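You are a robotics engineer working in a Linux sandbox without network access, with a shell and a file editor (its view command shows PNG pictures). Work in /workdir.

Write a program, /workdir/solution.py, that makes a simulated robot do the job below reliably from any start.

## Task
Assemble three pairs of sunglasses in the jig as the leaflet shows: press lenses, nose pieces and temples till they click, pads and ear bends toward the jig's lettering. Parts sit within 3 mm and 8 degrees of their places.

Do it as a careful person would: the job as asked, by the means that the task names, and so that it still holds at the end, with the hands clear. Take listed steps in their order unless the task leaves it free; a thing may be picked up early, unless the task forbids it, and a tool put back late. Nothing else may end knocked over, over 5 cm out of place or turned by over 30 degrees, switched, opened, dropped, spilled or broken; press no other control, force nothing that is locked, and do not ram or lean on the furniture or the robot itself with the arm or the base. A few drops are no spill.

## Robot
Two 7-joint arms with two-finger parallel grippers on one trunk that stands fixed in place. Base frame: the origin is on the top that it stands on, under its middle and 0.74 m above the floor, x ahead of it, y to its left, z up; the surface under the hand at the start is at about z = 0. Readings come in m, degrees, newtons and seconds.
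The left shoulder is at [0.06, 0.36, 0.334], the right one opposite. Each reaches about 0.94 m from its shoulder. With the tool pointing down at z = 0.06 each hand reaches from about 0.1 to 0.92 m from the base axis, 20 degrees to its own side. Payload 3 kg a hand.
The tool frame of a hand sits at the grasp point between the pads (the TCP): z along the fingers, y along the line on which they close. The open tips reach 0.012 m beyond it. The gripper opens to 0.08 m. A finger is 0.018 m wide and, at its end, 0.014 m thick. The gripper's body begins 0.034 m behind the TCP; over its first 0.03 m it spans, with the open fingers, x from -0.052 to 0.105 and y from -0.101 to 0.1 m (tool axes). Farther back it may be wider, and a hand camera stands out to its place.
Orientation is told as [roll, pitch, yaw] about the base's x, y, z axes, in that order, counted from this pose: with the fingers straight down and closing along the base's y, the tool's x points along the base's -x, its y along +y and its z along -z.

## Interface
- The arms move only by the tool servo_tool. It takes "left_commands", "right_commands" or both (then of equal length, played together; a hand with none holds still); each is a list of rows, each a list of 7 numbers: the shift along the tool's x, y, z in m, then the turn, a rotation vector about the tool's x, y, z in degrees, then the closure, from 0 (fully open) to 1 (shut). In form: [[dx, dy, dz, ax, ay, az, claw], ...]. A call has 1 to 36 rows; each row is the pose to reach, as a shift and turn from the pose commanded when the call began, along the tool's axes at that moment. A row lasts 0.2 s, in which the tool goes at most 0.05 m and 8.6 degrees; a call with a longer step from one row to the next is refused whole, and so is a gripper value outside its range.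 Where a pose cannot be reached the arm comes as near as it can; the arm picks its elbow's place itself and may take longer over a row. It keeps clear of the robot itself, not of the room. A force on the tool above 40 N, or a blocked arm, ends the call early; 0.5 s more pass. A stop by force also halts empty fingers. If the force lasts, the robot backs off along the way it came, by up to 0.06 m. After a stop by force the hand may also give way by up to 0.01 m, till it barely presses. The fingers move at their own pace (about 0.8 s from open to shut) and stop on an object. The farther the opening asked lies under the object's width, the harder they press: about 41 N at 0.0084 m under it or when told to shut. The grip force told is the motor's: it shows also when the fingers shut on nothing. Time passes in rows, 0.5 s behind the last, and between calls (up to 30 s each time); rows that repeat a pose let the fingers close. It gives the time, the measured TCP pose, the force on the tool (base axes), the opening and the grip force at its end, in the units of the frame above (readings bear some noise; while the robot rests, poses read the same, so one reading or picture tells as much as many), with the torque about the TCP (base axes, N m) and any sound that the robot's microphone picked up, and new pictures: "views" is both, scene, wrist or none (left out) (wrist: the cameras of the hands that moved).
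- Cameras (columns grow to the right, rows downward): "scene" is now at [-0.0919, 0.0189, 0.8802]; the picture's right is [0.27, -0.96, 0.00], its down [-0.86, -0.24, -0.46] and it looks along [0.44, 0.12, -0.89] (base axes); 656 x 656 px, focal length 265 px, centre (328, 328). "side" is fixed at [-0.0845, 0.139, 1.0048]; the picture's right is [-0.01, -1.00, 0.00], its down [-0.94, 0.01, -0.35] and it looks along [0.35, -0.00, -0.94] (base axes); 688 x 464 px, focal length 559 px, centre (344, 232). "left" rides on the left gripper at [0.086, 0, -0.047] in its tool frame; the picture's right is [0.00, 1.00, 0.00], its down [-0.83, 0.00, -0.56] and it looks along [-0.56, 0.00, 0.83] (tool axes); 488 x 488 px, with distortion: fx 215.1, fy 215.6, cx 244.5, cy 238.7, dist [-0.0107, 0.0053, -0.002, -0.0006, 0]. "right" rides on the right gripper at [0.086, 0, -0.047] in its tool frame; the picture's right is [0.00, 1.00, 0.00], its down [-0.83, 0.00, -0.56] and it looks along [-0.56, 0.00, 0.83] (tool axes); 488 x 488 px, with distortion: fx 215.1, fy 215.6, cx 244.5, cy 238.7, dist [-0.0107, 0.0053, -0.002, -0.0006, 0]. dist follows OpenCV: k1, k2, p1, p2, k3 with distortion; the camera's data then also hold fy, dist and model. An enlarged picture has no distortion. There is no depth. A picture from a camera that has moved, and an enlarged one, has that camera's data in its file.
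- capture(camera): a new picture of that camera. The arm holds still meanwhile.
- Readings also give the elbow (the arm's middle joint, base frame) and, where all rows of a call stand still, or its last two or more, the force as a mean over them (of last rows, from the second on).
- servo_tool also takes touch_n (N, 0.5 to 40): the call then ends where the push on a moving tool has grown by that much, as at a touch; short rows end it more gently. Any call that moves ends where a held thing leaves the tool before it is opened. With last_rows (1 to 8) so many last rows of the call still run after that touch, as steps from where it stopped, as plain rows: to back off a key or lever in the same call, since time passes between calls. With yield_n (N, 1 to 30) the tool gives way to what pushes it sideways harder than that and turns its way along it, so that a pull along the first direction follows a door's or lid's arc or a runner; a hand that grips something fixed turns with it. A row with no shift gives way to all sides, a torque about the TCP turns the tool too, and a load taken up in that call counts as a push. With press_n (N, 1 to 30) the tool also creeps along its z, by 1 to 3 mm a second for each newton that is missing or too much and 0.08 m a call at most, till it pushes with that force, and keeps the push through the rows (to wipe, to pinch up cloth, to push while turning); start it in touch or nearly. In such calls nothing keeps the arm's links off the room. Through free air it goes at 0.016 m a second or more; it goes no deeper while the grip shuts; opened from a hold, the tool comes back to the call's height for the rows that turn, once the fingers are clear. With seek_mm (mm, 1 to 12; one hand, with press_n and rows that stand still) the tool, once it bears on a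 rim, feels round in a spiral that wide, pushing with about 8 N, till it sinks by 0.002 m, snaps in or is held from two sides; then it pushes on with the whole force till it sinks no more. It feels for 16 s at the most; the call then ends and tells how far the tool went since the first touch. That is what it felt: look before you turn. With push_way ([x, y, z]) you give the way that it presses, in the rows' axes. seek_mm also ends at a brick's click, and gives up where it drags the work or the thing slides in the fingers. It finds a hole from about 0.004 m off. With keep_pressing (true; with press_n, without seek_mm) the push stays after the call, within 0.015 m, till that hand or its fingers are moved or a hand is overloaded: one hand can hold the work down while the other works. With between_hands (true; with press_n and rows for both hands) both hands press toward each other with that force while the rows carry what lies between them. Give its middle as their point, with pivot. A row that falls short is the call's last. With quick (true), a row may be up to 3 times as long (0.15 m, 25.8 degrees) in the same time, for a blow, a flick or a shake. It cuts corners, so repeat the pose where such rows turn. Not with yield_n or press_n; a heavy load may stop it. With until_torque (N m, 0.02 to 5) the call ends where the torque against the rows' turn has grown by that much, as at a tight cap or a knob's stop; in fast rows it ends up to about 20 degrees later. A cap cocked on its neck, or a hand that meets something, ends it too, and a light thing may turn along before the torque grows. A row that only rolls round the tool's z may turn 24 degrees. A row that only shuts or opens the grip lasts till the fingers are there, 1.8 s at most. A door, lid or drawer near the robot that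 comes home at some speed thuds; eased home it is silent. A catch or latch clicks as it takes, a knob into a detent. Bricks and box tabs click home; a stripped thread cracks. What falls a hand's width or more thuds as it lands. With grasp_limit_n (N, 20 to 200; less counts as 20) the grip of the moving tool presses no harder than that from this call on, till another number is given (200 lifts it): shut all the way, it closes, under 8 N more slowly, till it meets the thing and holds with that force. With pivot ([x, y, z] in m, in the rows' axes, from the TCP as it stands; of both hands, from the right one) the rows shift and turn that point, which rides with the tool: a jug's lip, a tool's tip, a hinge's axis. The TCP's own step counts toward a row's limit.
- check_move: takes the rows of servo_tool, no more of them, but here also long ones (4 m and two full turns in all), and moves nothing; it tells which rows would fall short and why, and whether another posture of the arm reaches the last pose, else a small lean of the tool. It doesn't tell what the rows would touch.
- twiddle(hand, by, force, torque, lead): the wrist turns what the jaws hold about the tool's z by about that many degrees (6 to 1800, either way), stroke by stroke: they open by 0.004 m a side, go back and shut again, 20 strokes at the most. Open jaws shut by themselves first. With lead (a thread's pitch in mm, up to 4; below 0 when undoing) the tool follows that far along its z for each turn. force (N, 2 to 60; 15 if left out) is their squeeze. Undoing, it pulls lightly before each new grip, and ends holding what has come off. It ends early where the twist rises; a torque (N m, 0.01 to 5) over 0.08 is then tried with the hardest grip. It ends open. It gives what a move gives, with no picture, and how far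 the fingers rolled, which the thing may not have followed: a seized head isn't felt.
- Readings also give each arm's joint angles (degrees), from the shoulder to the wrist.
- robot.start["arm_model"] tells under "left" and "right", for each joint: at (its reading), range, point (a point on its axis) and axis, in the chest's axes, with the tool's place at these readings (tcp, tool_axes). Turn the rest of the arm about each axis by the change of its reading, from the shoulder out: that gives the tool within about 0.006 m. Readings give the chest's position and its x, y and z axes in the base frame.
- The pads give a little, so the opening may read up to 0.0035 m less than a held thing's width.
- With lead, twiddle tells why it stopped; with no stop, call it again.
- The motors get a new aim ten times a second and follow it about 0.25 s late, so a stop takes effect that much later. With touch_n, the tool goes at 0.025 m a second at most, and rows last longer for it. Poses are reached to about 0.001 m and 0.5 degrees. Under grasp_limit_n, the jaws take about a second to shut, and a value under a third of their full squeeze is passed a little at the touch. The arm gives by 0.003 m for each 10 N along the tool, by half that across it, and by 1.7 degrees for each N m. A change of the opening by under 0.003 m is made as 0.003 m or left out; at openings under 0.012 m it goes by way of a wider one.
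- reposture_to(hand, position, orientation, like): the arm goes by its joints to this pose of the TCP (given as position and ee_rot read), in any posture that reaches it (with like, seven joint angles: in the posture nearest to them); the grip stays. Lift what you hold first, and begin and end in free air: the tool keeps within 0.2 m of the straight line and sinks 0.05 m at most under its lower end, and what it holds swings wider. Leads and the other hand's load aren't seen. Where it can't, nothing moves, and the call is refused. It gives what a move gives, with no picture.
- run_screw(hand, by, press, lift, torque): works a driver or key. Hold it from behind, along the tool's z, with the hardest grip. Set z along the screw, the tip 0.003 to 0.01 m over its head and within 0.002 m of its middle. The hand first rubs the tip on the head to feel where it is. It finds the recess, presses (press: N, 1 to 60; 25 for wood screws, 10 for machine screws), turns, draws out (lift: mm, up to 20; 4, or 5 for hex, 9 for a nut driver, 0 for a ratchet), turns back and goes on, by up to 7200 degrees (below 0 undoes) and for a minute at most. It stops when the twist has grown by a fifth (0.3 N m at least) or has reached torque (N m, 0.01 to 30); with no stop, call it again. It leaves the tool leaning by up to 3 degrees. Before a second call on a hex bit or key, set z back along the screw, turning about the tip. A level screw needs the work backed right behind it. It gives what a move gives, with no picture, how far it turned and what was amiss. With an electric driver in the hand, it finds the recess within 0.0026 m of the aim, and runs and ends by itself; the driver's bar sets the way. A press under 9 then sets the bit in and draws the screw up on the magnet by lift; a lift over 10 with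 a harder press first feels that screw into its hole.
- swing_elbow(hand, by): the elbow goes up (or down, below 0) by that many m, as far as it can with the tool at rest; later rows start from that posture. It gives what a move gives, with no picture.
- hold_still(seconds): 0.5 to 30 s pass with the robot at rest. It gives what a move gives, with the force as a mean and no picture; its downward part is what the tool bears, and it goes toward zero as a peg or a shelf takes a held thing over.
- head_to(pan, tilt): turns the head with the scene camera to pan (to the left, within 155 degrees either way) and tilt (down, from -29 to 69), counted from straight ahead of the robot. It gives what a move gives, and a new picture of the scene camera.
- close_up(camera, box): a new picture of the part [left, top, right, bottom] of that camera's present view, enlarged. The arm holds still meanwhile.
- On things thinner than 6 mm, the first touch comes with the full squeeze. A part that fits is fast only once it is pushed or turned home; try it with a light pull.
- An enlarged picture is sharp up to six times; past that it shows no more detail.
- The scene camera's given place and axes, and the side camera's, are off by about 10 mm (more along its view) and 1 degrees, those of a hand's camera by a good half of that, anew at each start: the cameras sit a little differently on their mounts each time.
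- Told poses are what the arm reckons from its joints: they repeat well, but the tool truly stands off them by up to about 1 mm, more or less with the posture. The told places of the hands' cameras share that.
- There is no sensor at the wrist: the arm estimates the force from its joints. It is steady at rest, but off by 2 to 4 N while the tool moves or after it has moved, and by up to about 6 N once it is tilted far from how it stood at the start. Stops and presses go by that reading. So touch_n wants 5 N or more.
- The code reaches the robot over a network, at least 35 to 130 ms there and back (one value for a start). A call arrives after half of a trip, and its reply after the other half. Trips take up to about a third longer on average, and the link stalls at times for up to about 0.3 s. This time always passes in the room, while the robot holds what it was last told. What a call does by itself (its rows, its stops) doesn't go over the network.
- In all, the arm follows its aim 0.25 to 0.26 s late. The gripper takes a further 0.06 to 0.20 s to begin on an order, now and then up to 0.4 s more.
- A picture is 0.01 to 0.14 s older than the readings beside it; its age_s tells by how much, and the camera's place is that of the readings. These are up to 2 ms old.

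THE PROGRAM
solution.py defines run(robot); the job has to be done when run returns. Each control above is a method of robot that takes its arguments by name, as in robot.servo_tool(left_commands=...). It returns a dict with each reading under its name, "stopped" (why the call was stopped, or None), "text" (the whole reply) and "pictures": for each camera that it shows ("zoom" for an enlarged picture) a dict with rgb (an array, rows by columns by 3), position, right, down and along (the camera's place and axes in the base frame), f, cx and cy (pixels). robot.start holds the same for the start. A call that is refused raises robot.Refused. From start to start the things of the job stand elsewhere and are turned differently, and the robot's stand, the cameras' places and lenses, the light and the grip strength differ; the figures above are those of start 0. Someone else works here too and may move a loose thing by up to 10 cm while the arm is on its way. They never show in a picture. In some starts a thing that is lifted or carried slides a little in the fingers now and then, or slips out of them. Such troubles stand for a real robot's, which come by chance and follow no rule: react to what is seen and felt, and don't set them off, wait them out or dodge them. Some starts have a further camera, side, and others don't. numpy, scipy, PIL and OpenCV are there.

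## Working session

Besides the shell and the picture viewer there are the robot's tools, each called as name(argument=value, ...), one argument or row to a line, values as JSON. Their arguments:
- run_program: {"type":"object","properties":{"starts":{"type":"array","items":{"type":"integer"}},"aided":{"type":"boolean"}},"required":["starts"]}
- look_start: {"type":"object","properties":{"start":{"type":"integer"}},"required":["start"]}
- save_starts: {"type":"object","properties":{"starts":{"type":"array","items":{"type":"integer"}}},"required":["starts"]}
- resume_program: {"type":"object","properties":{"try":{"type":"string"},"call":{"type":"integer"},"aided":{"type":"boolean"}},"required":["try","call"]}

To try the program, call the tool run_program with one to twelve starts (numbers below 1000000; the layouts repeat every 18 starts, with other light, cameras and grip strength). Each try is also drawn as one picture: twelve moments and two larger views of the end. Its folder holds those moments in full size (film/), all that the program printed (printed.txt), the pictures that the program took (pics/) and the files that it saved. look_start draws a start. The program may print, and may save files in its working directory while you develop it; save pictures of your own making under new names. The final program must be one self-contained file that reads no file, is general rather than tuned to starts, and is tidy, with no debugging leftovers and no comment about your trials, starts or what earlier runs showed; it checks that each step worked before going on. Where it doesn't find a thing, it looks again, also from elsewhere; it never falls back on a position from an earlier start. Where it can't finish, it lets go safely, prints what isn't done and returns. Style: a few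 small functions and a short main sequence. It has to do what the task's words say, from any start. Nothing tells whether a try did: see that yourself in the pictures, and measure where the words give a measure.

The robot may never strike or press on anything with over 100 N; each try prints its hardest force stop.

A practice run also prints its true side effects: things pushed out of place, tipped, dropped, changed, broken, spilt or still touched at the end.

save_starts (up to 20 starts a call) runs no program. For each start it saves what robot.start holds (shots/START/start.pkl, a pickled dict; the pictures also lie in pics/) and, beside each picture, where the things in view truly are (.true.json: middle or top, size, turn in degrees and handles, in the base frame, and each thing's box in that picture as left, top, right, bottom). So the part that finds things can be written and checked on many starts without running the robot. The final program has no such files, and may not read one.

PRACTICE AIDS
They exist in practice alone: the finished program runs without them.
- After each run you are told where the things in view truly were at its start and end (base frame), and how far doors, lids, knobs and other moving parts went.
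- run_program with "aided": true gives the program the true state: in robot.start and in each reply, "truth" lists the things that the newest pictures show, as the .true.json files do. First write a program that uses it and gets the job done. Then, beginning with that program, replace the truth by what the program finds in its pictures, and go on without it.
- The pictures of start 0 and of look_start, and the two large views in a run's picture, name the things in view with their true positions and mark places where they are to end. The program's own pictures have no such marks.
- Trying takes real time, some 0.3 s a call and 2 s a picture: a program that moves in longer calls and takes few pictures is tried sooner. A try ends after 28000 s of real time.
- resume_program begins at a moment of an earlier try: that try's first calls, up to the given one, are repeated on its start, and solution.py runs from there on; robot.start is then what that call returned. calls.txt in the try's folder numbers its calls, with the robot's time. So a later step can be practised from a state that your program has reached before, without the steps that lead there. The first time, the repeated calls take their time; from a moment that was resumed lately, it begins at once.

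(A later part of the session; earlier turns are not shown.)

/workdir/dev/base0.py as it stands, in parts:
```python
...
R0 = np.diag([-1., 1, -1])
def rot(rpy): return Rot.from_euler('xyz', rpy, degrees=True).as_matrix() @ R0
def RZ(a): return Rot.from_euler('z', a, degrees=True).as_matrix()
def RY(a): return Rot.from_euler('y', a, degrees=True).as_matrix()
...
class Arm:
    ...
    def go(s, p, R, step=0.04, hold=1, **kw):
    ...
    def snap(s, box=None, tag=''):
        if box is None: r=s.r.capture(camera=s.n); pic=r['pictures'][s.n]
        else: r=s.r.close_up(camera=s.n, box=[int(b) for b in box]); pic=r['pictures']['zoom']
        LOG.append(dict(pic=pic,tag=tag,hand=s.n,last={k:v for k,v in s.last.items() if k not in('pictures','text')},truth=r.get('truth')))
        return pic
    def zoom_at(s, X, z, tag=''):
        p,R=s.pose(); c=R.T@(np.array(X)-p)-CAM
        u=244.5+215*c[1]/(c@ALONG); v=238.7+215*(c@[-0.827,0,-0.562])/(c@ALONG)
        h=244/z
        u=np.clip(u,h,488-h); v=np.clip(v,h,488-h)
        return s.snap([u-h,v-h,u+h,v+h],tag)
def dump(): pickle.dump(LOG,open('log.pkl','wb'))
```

run_program(
  starts=[2],
  aided=true,
)

```text
start 2: the program ran to its end; ended at 58 s after 70 calls; force stops 0; side effects: none; picture: runs/003_start2/film.png
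truly, at the start (base frame, m): black sunglass front middle [0.552, 0.309, 0.006], turned 143.0 degrees; red sunglass front middle [0.319, 0.097, 0.02], turned -82.0 degrees; cream sunglass front middle [0.436, 0.148, 0.024], turned -96.0 degrees; square green lens middle [0.298, -0.237, 0.024], turned -82.0 degrees; black click-in temple middle [0.385, 0.273, 0.078], turned -180.0 degrees; square green lens middle [0.293, -0.312, 0.024], turned -90.0 degrees; black click-in temple middle [0.345, 0.273, 0.078], turned -180.0 degrees; nose piece middle [0.3, -0.168, 0.013], turned -48.0 degrees; round brown lens middle [0.43, -0.247, 0.024], turned -84.0 degrees; red click-in temple middle [0.305, 0.273, 0.078], turned -180.0 degrees; round brown lens middle [0.434, -0.313, 0.024], turned -87.0 degrees; red click-in temple middle [0.265, 0.273, 0.078], turned -180.0 degrees; nose piece middle [0.281, -0.393, 0.014], turned 112.0 degrees; oval blue lens middle [0.365, -0.24, 0.024], turned -90.0 degrees; cream click-in temple middle [0.465, 0.273, 0.078], turned -180.0 degrees; oval blue lens middle [0.361, -0.314, 0.024], turned -90.0 degrees
truly, at the end (base frame, m): black sunglass front middle [0.552, 0.309, 0.006], turned 143.0 degrees; red sunglass front middle [0.319, 0.097, 0.02], turned -82.0 degrees; cream sunglass front middle [0.436, 0.148, 0.024], turned -96.0 degrees; square green lens middle [0.298, -0.237, 0.024], turned -82.0 degrees; black click-in temple middle [0.385, 0.273, 0.078], turned -180.0 degrees; square green lens middle [0.293, -0.312, 0.024], turned -90.0 degrees; black click-in temple middle [0.345, 0.273, 0.078], turned -180.0 degrees; nose piece middle [0.3, -0.168, 0.013], turned -48.0 degrees; round brown lens middle [0.43,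 -0.247, 0.024], turned -84.0 degrees; red click-in temple middle [0.305, 0.273, 0.078], turned -180.0 degrees; round brown lens middle [0.434, -0.313, 0.024], turned -87.0 degrees; red click-in temple middle [0.265, 0.273, 0.078], turned -180.0 degrees; nose piece middle [0.281, -0.393, 0.014], turned 112.0 degrees; oval blue lens middle [0.365, -0.24, 0.024], turned -90.0 degrees; cream click-in temple middle [0.465, 0.273, 0.078], turned -180.0 degrees; oval blue lens middle [0.361, -0.314, 0.024], turned -90.0 degrees
, 0.1836] [0.0, 0.3, 0.3] None [0.5, 0.4, -1.8] 0.0799 0.1 [28.3, -15.6, 22.3, 159.9, 10.5, 35.2, 40.8]
right [ 0.3658 -0.0783  0.1937] [0.3658, -0.0785, 0.1938] [-0.2, 20.1, 44.7] None [-1.1, 0.3, -2.7] 0.0799 0.0 [26.9, 0.7, 16.0, 137.4, -1.1, 62.0, -1.1]
right [ 0.3644 -0.0782  0.1937] [0.3642, -0.0791, 0.1937] [-0.2, 19.9, 90.1] None [-0.3, 0.2, -2.1] 0.0799 0.2 [29.0, -2.5, 18.5, 142.0, -15.3, 56.0, -32.4]
right [ 0.3667 -0.0808  0.1937] [0.3671, -0.0803, 0.1939] [0.0, 20.3, -44.9] None [0.9, 0.0, 0.0] 0.0799 0.1 [22.6, -7.2, 14.2, 149.2, 31.5, 45.4, 57.7]
right [ 0.3656 -0.0818  0.1937] [0.3655, -0.0816, 0.1937] [0.0, 19.8, -90.0] None [1.3, -1.1, -0.6] 0.0799 0.0 [22.9, -12.6, 19.9, 158.1, 44.9, 26.9, 93.5]
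right [ 0.3708 -0.0795  0.1364] [0.3714, -0.0797, 0.1364] [0.1, 15.0, -0.2] None [-0.2, 0.6, -0.8] 0.0799 0.0 [22.8, 4.6, 16.4, 144.6, 12.1, 43.2, 29.8]
right [ 0.42 -0.2   0.2 ] [0.42, -0.1997, 0.1999] [0.2, 0.0, 0.0] None [0.2, 0.5, -2.3] 0.0799 0.0 [15.2, -13.7, 9.2, 155.9, 3.9, 37.7, 21.1]
right [ 0.4041 -0.2396  0.1099] [0.4034, -0.24, 0.11] [-0.2, 29.9, 0.2] None [0.7, 0.3, -0.6] 0.0799 0.0 [11.9, 9.3, 4.1, 142.6, 8.3, 57.4, 9.5]
right [ 0.3559 -0.2396  0.1179] [0.3564, -0.2396, 0.1184] [-0.1, 0.1, -0.4] None [1.8, -0.5, -1.6] 0.0799 0.2 [14.5, -10.2, 9.0, 170.5, 4.6, 19.7, 19.4]
right [ 0.3601 -0.2477  0.1179] [0.3601, -0.2471, 0.1173] [0.1, 0.1, 60.2] None [0.1, 0.2, -1.2] 0.0799 0.0 [22.1, -9.8, -1.7, 170.3, -0.9, 19.5, -38.9]
right [ 0.42 -0.35  0.3 ] [0.4195, -0.3509, 0.3006] [0.3, -0.1, -0.1] None [1.9, 1.3, -2.8] 0.0799 0.0 [3.7, -31.8, -2.3, 154.5, -1.1, 57.1, 2.4]
left [0.436 0.148 0.3  ] [0.4363, 0.1475, 0.3004] [0.1, 0.0, 0.0] None [-0.6, 0.4, -0.8] 0.0799 0.0 [13.4, -18.4, 15.6, 142.7, 5.9, 55.3, 24.8]
left [0.481  0.1486 0.1769] [0.4808, 0.1485, 0.1767] [0.0, 33.8, -0.2] None [2.5, -2.2, -0.1] 0.0799 0.2 [10.6, 17.8, 11.9, 118.0, 9.1, 76.3, 18.2]
left [0.3878 0.1486 0.1759] [0.3877, 0.1484, 0.1765] [-0.2, 0.2, 0.3] None [0.8, -0.3, -2.5] 0.0799 0.1 [16.0, -11.1, 17.8, 157.3, 6.7, 33.5, 28.2]
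left [0.4124 0.1901 0.1759] [0.4128, 0.1899, 0.176] [-0.1, 0.2, -60.1] None [1.3, 0.1, -2.3] 0.0799 0.1 [19.4, -10.2, 6.8, 157.0, 2.1, 33.3, -35.8]
left [0.3667 0.1738 0.1653] [0.3666, 0.1739, 0.1645] [0.1, -10.1, -20.1] None [0.9, 0.8, -2.0] 0.0799 0.0 [17.0, -16.7, 18.0, 169.5, 8.7, 16.8, 6.6]
left [0.436 0.148 0.3  ] [0.4355, 0.1481, 0.3004] [-0.2, -0.1, 0.1] None [-0.5, -0.8, -0.8] 0.0799 0.1 [10.6, -18.9, 18.2, 142.9, 7.2, 55.2, 23.8]
```

```bash
cd /workdir; cat > tmp/logm.py <<'E'
import sys,cv2,numpy as np,pickle
# logm.py run out cols scale idx...
run,out,cols,sc=sys.argv[1],sys.argv[2],int(sys.argv[3]),float(sys.argv[4])
import glob
L=pickle.load(open(glob.glob(f'runs/{run}*/log.pkl')[0],'rb'))
ims=[]
idx=[]
for a in sys.argv[5:]:
    if '-' in a: x,y=a.split('-'); idx+=list(range(int(x),int(y)+1))
    elif a.isdigit(): idx.append(int(a))
    else: idx+=[i for i,l in enumerate(L) if l['tag']==a]
for i in idx:
    im=L[i]['pic']['rgb'][:,:,::-1].copy()
    im=cv2.resize(im,None,fx=sc,fy=sc,interpolation=cv2.INTER_CUBIC if sc>1 else cv2.INTER_AREA)
    cv2.putText(im,f"{i} {L[i]['tag']}",(3,14),0,0.5,(0,255,255),1)
    ims.append(im)
h=max(i.shape[0] for i in ims); w=max(i.shape[1] for i in ims)
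rows=(len(ims)+cols-1)//cols
M=np.zeros((rows*h,cols*w,3),np.uint8)
for k,i in enumerate(ims): M[k//cols*h:k//cols*h+i.shape[0],k%cols*w:k%cols*w+i.shape[1]]=i
cv2.imwrite(out,M)
E
python3 tmp/logm.py 003 tmp/a.png 3 1 0 1 2 4 6 10 14 26 18; python3 tmp/logm.py 003 tmp/b.png 3 1 28-33 34 35 36
```

```text
(no output)
```

View /workdir/tmp/a.png

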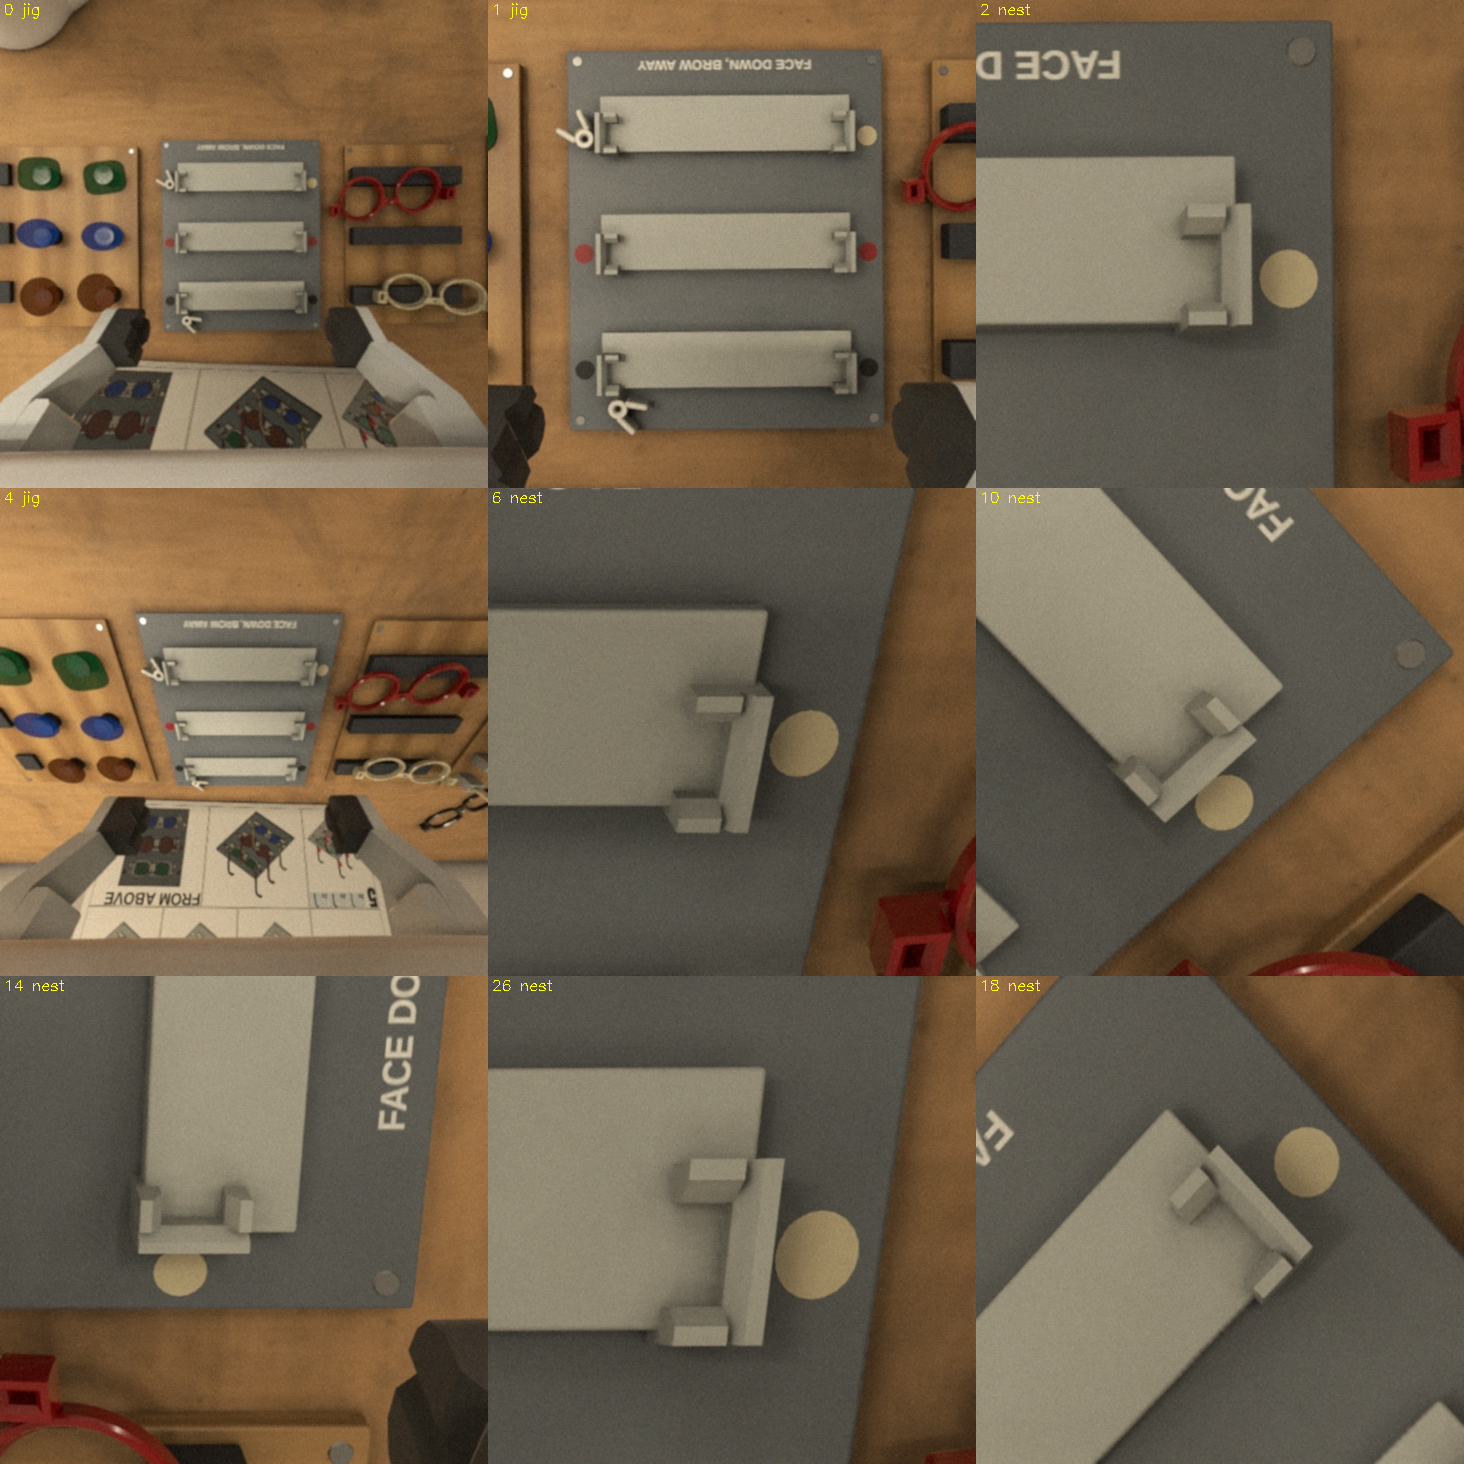

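View /workdir/tmp/b.png

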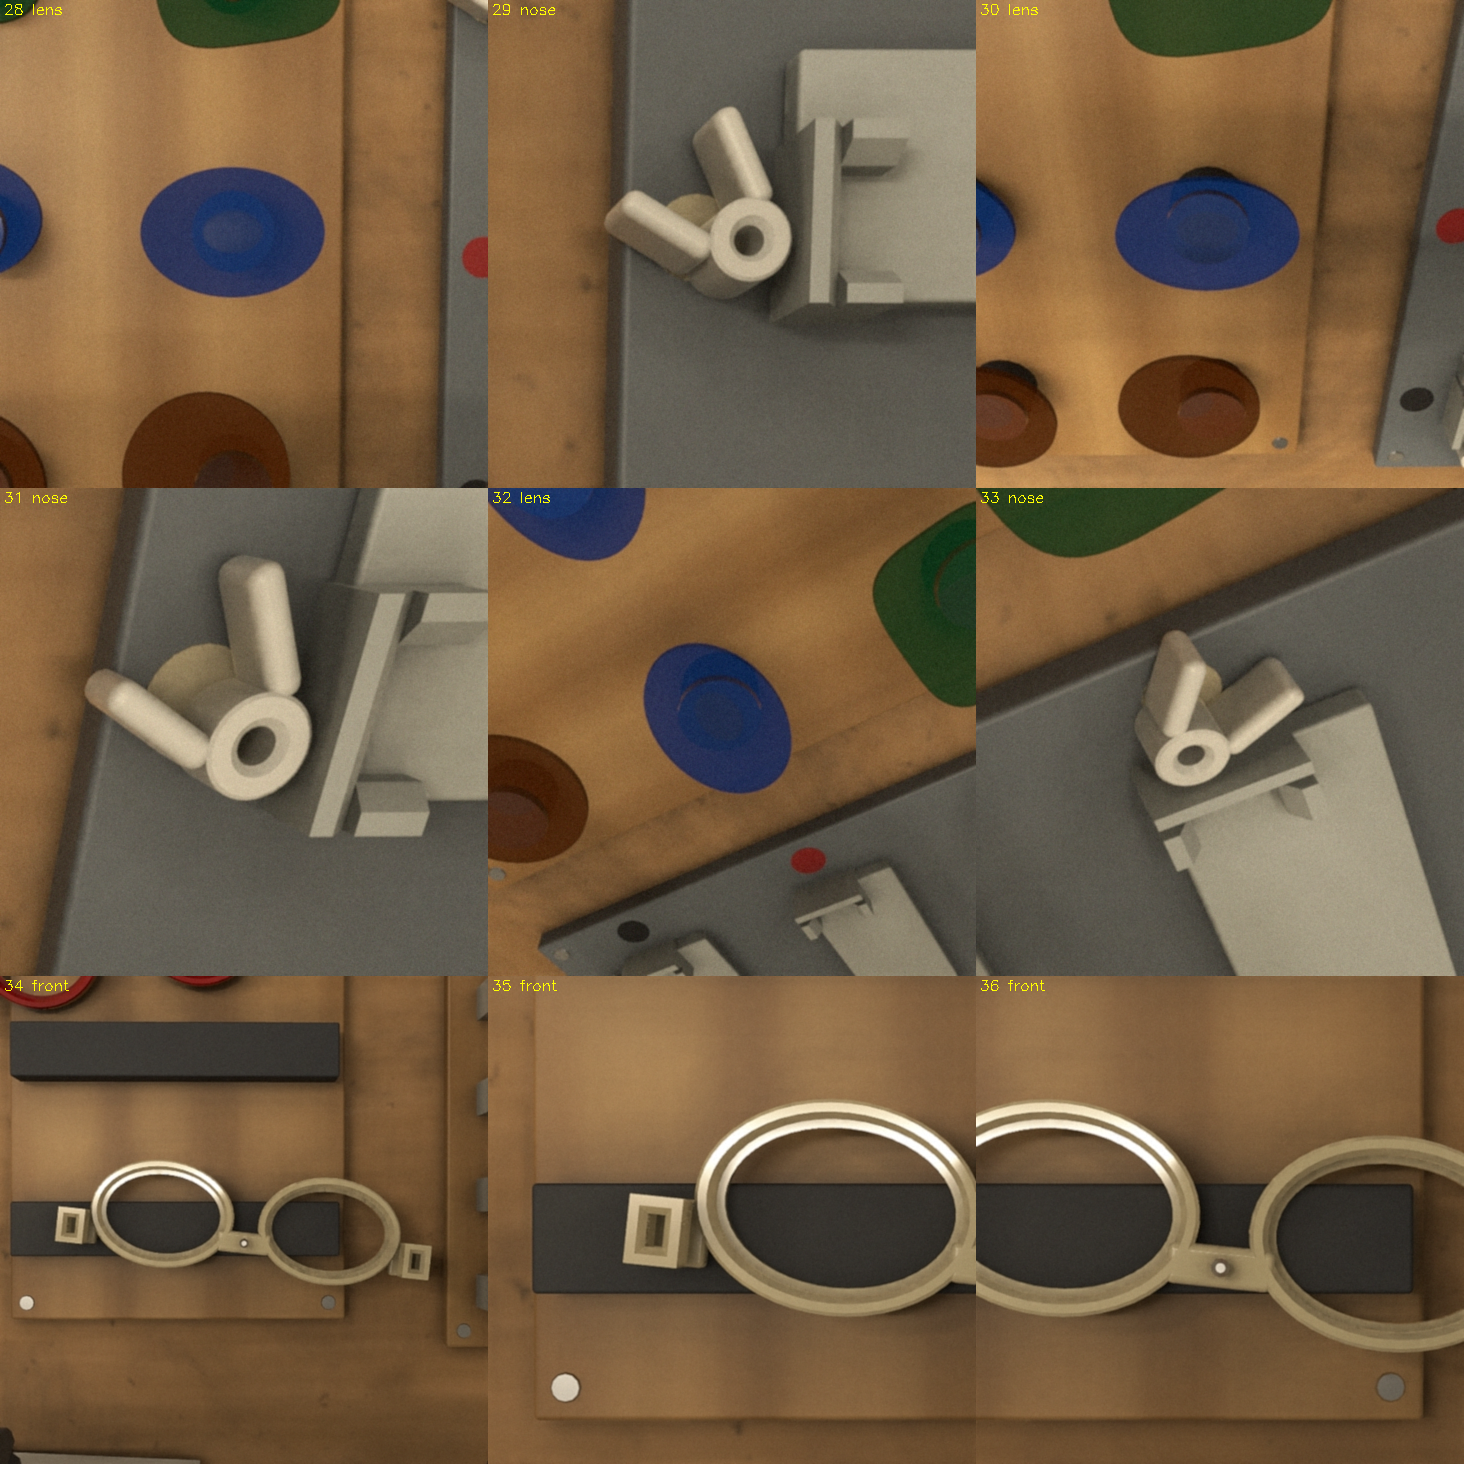

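```bash
cd /workdir; cat > solution.py <<'E'
import sys; sys.path.insert(0,'/workdir/dev')
from base0 import *
def run(robot):
    L, R = Arm(robot, 'left'), Arm(robot, 'right')
    R.go([0.42,-0.25,0.3], rot([0,0,0]))
    L.go([0.45, 0.15, 0.33], rot([0,0,0]))
    # hands look at each other
    R.go([0.45,-0.07,0.30], RZ(90)@RY(-60)@R0)
    L.go([0.45,0.07,0.33], RZ(-90)@RY(-60)@R0)
    X=np.array([0.45,0.07,0.33])
    R.snap(tag='fing'); R.zoom_at(X,3,'fing')
    L.claw=1; L.go([0.45,0.07,0.33], RZ(-90)@RY(-60)@R0,hold=5)
    R.zoom_at(X,6,'fing'); L.snap(tag='own'); L.zoom_at(X,4,'own')
    L.claw=0.8; L.go([0.45,0.07,0.33], RZ(-90)@RY(-60)@R0,hold=5)
    R.zoom_at(X,6,'fing'); L.zoom_at(X,4,'own')
    L.go([0.45,0.07,0.33], RZ(-90)@R0,hold=2); R.zoom_at(X,6,'fing')
    L.go([0.45,0.07,0.33], RZ(-45)@R0,hold=2); R.zoom_at(X,6,'fing')
    L.claw=0.3
    L.go([0.45,0.07,0.33], RZ(-35)@R0,hold=4); R.zoom_at(X,4,'fing')
    L.claw=1
    L.go([0.45,0.07,0.33], RZ(0)@R0,hold=4); R.zoom_at(X,6,'fing')
    L.claw=0
    L.go([0.55,0.45,0.35], RZ(0)@R0,hold=2)
    R.go([0.42,0.0,0.25], RZ(90)@RY(-10)@R0)
    R.go([0.42,0.15,0.12], RZ(90)@RY(-10)@R0)
    R.snap(tag='temple')
    for x in (0.465,0.425,0.385):
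        R.zoom_at([x,0.262,0.02],6,'temple')
    R.go([0.50,0.15,0.15], RZ(110)@RY(-20)@R0)
    R.snap(tag='temple');R.zoom_at([0.465,0.27,0.08],2,'temple')
    R.go([0.42,0.0,0.25], RZ(90)@RY(-10)@R0)
    R.go([0.42,-0.25,0.3], rot([0,0,0]))
    L.go([0.55,0.3,0.3], RZ(-90)@R0)
    L.go([0.55,0.3,0.3], RZ(-170)@R0)
    L.go([0.55,0.27,0.15], RZ(-170)@RY(-25)@R0)
    L.snap(tag='temple')
    for z in (0.02,0.06,0.1,0.14): L.zoom_at([0.465,0.27,z],4,'temple')
    L.zoom_at([0.465,0.27,0.08],1.7,'temple')
    L.go([0.55,0.3,0.3], RZ(-170)@R0)
    dump()
E
python3 tmp/logm.py 003 tmp/b.png 3 1 39-41 43-45 47-49
```

```text
(no output)
```

run_program(
  starts=[2],
)

```text
start 2: the program ran to its end; ended at 51 s after 43 calls; force stops 0; side effects: none; picture: runs/004_start2/film.png
truly, at the start (base frame, m): black sunglass front middle [0.552, 0.309, 0.006], turned 143.0 degrees; red sunglass front middle [0.319, 0.097, 0.02], turned -82.0 degrees; cream sunglass front middle [0.436, 0.148, 0.024], turned -96.0 degrees; square green lens middle [0.298, -0.237, 0.024], turned -82.0 degrees; black click-in temple middle [0.385, 0.273, 0.078], turned -180.0 degrees; square green lens middle [0.293, -0.312, 0.024], turned -90.0 degrees; black click-in temple middle [0.345, 0.273, 0.078], turned -180.0 degrees; nose piece middle [0.3, -0.168, 0.013], turned -48.0 degrees; round brown lens middle [0.43, -0.247, 0.024], turned -84.0 degrees; red click-in temple middle [0.305, 0.273, 0.078], turned -180.0 degrees; round brown lens middle [0.434, -0.313, 0.024], turned -87.0 degrees; red click-in temple middle [0.265, 0.273, 0.078], turned -180.0 degrees; nose piece middle [0.281, -0.393, 0.014], turned 112.0 degrees; oval blue lens middle [0.365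, -0.24, 0.024], turned -90.0 degrees; cream click-in temple middle [0.465, 0.273, 0.078], turned -180.0 degrees; oval blue lens middle [0.361, -0.314, 0.024], turned -90.0 degrees
truly, at the end (base frame, m): black sunglass front middle [0.552, 0.309, 0.006], turned 143.0 degrees; red sunglass front middle [0.319, 0.097, 0.02], turned -82.0 degrees; cream sunglass front middle [0.436, 0.148, 0.024], turned -96.0 degrees; square green lens middle [0.298, -0.237, 0.024], turned -82.0 degrees; black click-in temple middle [0.385, 0.273, 0.078], turned -180.0 degrees; square green lens middle [0.293, -0.312, 0.024], turned -90.0 degrees; black click-in temple middle [0.345, 0.273, 0.078], turned -180.0 degrees; nose piece middle [0.3, -0.168, 0.013], turned -48.0 degrees; round brown lens middle [0.43, -0.247, 0.024], turned -84.0 degrees; red click-in temple middle [0.305, 0.273, 0.078], turned -180.0 degrees; round brown lens middle [0.434, -0.313, 0.024], turned -87.0 degrees; red click-in temple middle [0.265, 0.273, 0.078], turned -180.0 degrees; nose piece middle [0.281, -0.393, 0.014], turned 112.0 degrees; oval blue lens middle [0.365, -0.24, 0.024], turned -90.0 degrees; cream click-in temple middle [0.465, 0.273, 0.078], turned -180.0 degrees; oval blue lens middle [0.361, -0.314, 0.024], turned -90.0 degrees
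 149.6, 55.6, 25.7, -112.9]
left [0.45 0.07 0.33] [0.4501, 0.0696, 0.33] [0.0, -59.9, -90.1] None [0.7, -1.7, -0.1] 0.0799 0.0 [66.7, -20.6, -40.3, 146.8, 69.5, 42.1, -117.1]
left [0.45 0.07 0.33] [0.4501, 0.0697, 0.3299] [0.0, -59.9, -89.9] None [0.6, -1.6, -0.1] 0.0 37.6 [66.7, -20.6, -40.3, 146.8, 69.5, 42.1, -117.0]
left [0.45 0.07 0.33] [0.4501, 0.0707, 0.3299] [-0.1, -60.4, -89.9] None [0.9, -1.7, 0.2] 0.0158 0.0 [66.7, -20.7, -40.7, 146.9, 69.9, 42.4, -117.6]
left [0.45 0.07 0.33] [0.4495, 0.0694, 0.3299] [0.2, 0.1, -90.0] None [-1.3, -0.2, 0.2] 0.0158 0.0 [47.4, -10.5, -10.2, 130.7, -2.4, 59.5, -51.5]
left [0.45 0.07 0.33] [0.4499, 0.07, 0.3301] [-0.1, 0.2, -44.9] None [0.3, -0.4, -0.3] 0.0158 0.0 [42.9, -10.3, -6.1, 130.5, -1.1, 59.9, -7.4]
left [0.45 0.07 0.33] [0.4506, 0.0697, 0.3298] [-0.1, 0.2, -35.3] None [1.1, -0.5, 0.5] 0.0562 0.1 [42.0, -10.1, -5.2, 130.3, -0.9, 59.9, 2.0]
left [0.45 0.07 0.33] [0.4497, 0.0698, 0.3304] [0.1, -0.3, 0.0] None [1.1, 0.0, -1.1] 0.0 35.3 [38.6, -10.4, -1.8, 130.7, -0.7, 59.5, 37.2]
left [0.55 0.45 0.35] [0.5489, 0.4498, 0.3489] [0.2, 0.3, 0.0] None [1.1, -8.7, -2.2] 0.0799 0.1 [21.3, -10.7, -30.2, 126.4, -6.3, 63.3, -5.5]
right [0.42 0.   0.25] [0.42, 0.0, 0.2504] [0.2, -10.0, 89.9] None [0.5, -0.7, -2.5] 0.0799 0.1 [77.0, -3.8, -33.5, 137.5, 8.3, 39.2, -52.6]
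right [0.42 0.15 0.12] [0.42, 0.1498, 0.1196] [0.0, -10.0, 90.0] None [1.5, -0.6, 0.3] 0.0799 0.0 [77.0, 29.8, -22.8, 115.7, 32.2, 31.9, -59.2]
right [0.5  0.15 0.15] [0.5005, 0.1499, 0.15] [0.1, -20.1, 110.1] None [1.1, -0.4, -1.7] 0.0799 0.1 [58.2, 32.1, -13.0, 103.9, 38.8, 41.8, -91.2]
right [0.42 0.   0.25] [0.419, 0.0008, 0.2502] [-0.3, -10.0, 90.1] None [1.3, 0.6, -0.4] 0.0799 0.1 [69.1, -3.6, -25.3, 137.7, 8.6, 38.8, -52.7]
right [ 0.42 -0.25  0.3 ] [0.4189, -0.2504, 0.3002] [0.0, 0.2, -0.4] None [-0.6, 0.7, -1.1] 0.0799 0.0 [38.6, -30.3, -21.0, 151.6, -12.2, 57.8, 27.3]
left [0.55 0.3  0.3 ] [0.5506, 0.3013, 0.3011] [0.3, -0.2, -90.1] None [-0.2, 0.2, 0.0] 0.0799 0.0 [38.5, -8.4, -31.0, 131.8, -5.0, 55.3, -79.5]
left [0.55 0.3  0.3 ] [0.5495, 0.2998, 0.3002] [-0.2, 0.0, -169.7] None [0.9, -1.5, 0.3] 0.0799 0.0 [42.9, -8.7, -35.0, 131.7, -6.2, 55.7, -158.0]
left [0.55 0.27 0.15] [0.5506, 0.2689, 0.1497] [0.2, -25.1, -170.1] None [0.9, -2.9, -0.9] 0.0799 0.2 [41.2, 23.7, -35.0, 117.8, 21.6, 69.1, -176.9]
left [0.55 0.3  0.3 ] [0.5495, 0.3004, 0.3005] [0.0, 0.2, -169.9] None [0.9, -0.7, -0.7] 0.0799 0.1 [45.3, -9.2, -37.4, 131.8, -6.8, 55.5, -157.8]
```

View /workdir/tmp/b.png

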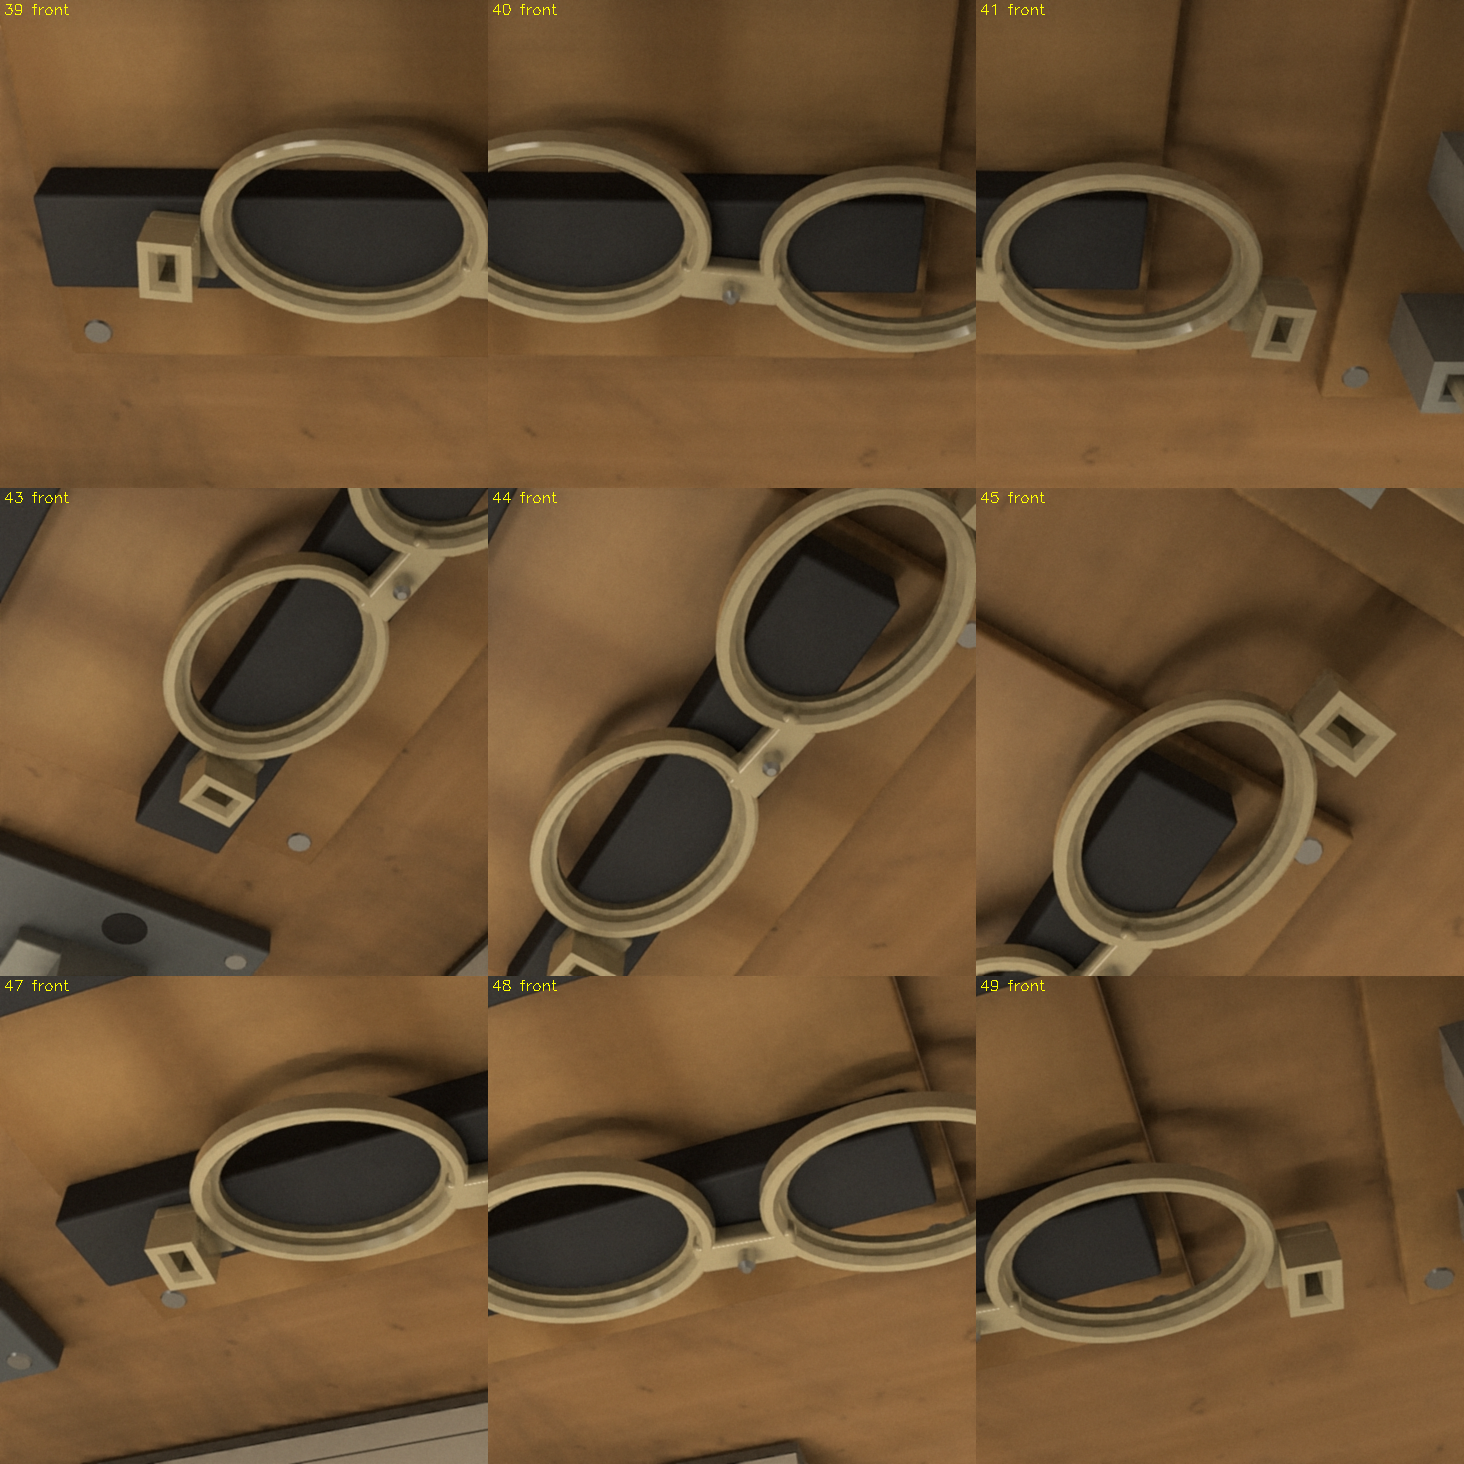

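```bash
cd /workdir; python3 tmp/logm.py 004 tmp/a.png 3 1 1 2 4 5 6 7 8 9 10; python3 tmp/logm.py 004 tmp/b.png 3 1 11 12 13 16 18-22
```

```text
(no output)
```

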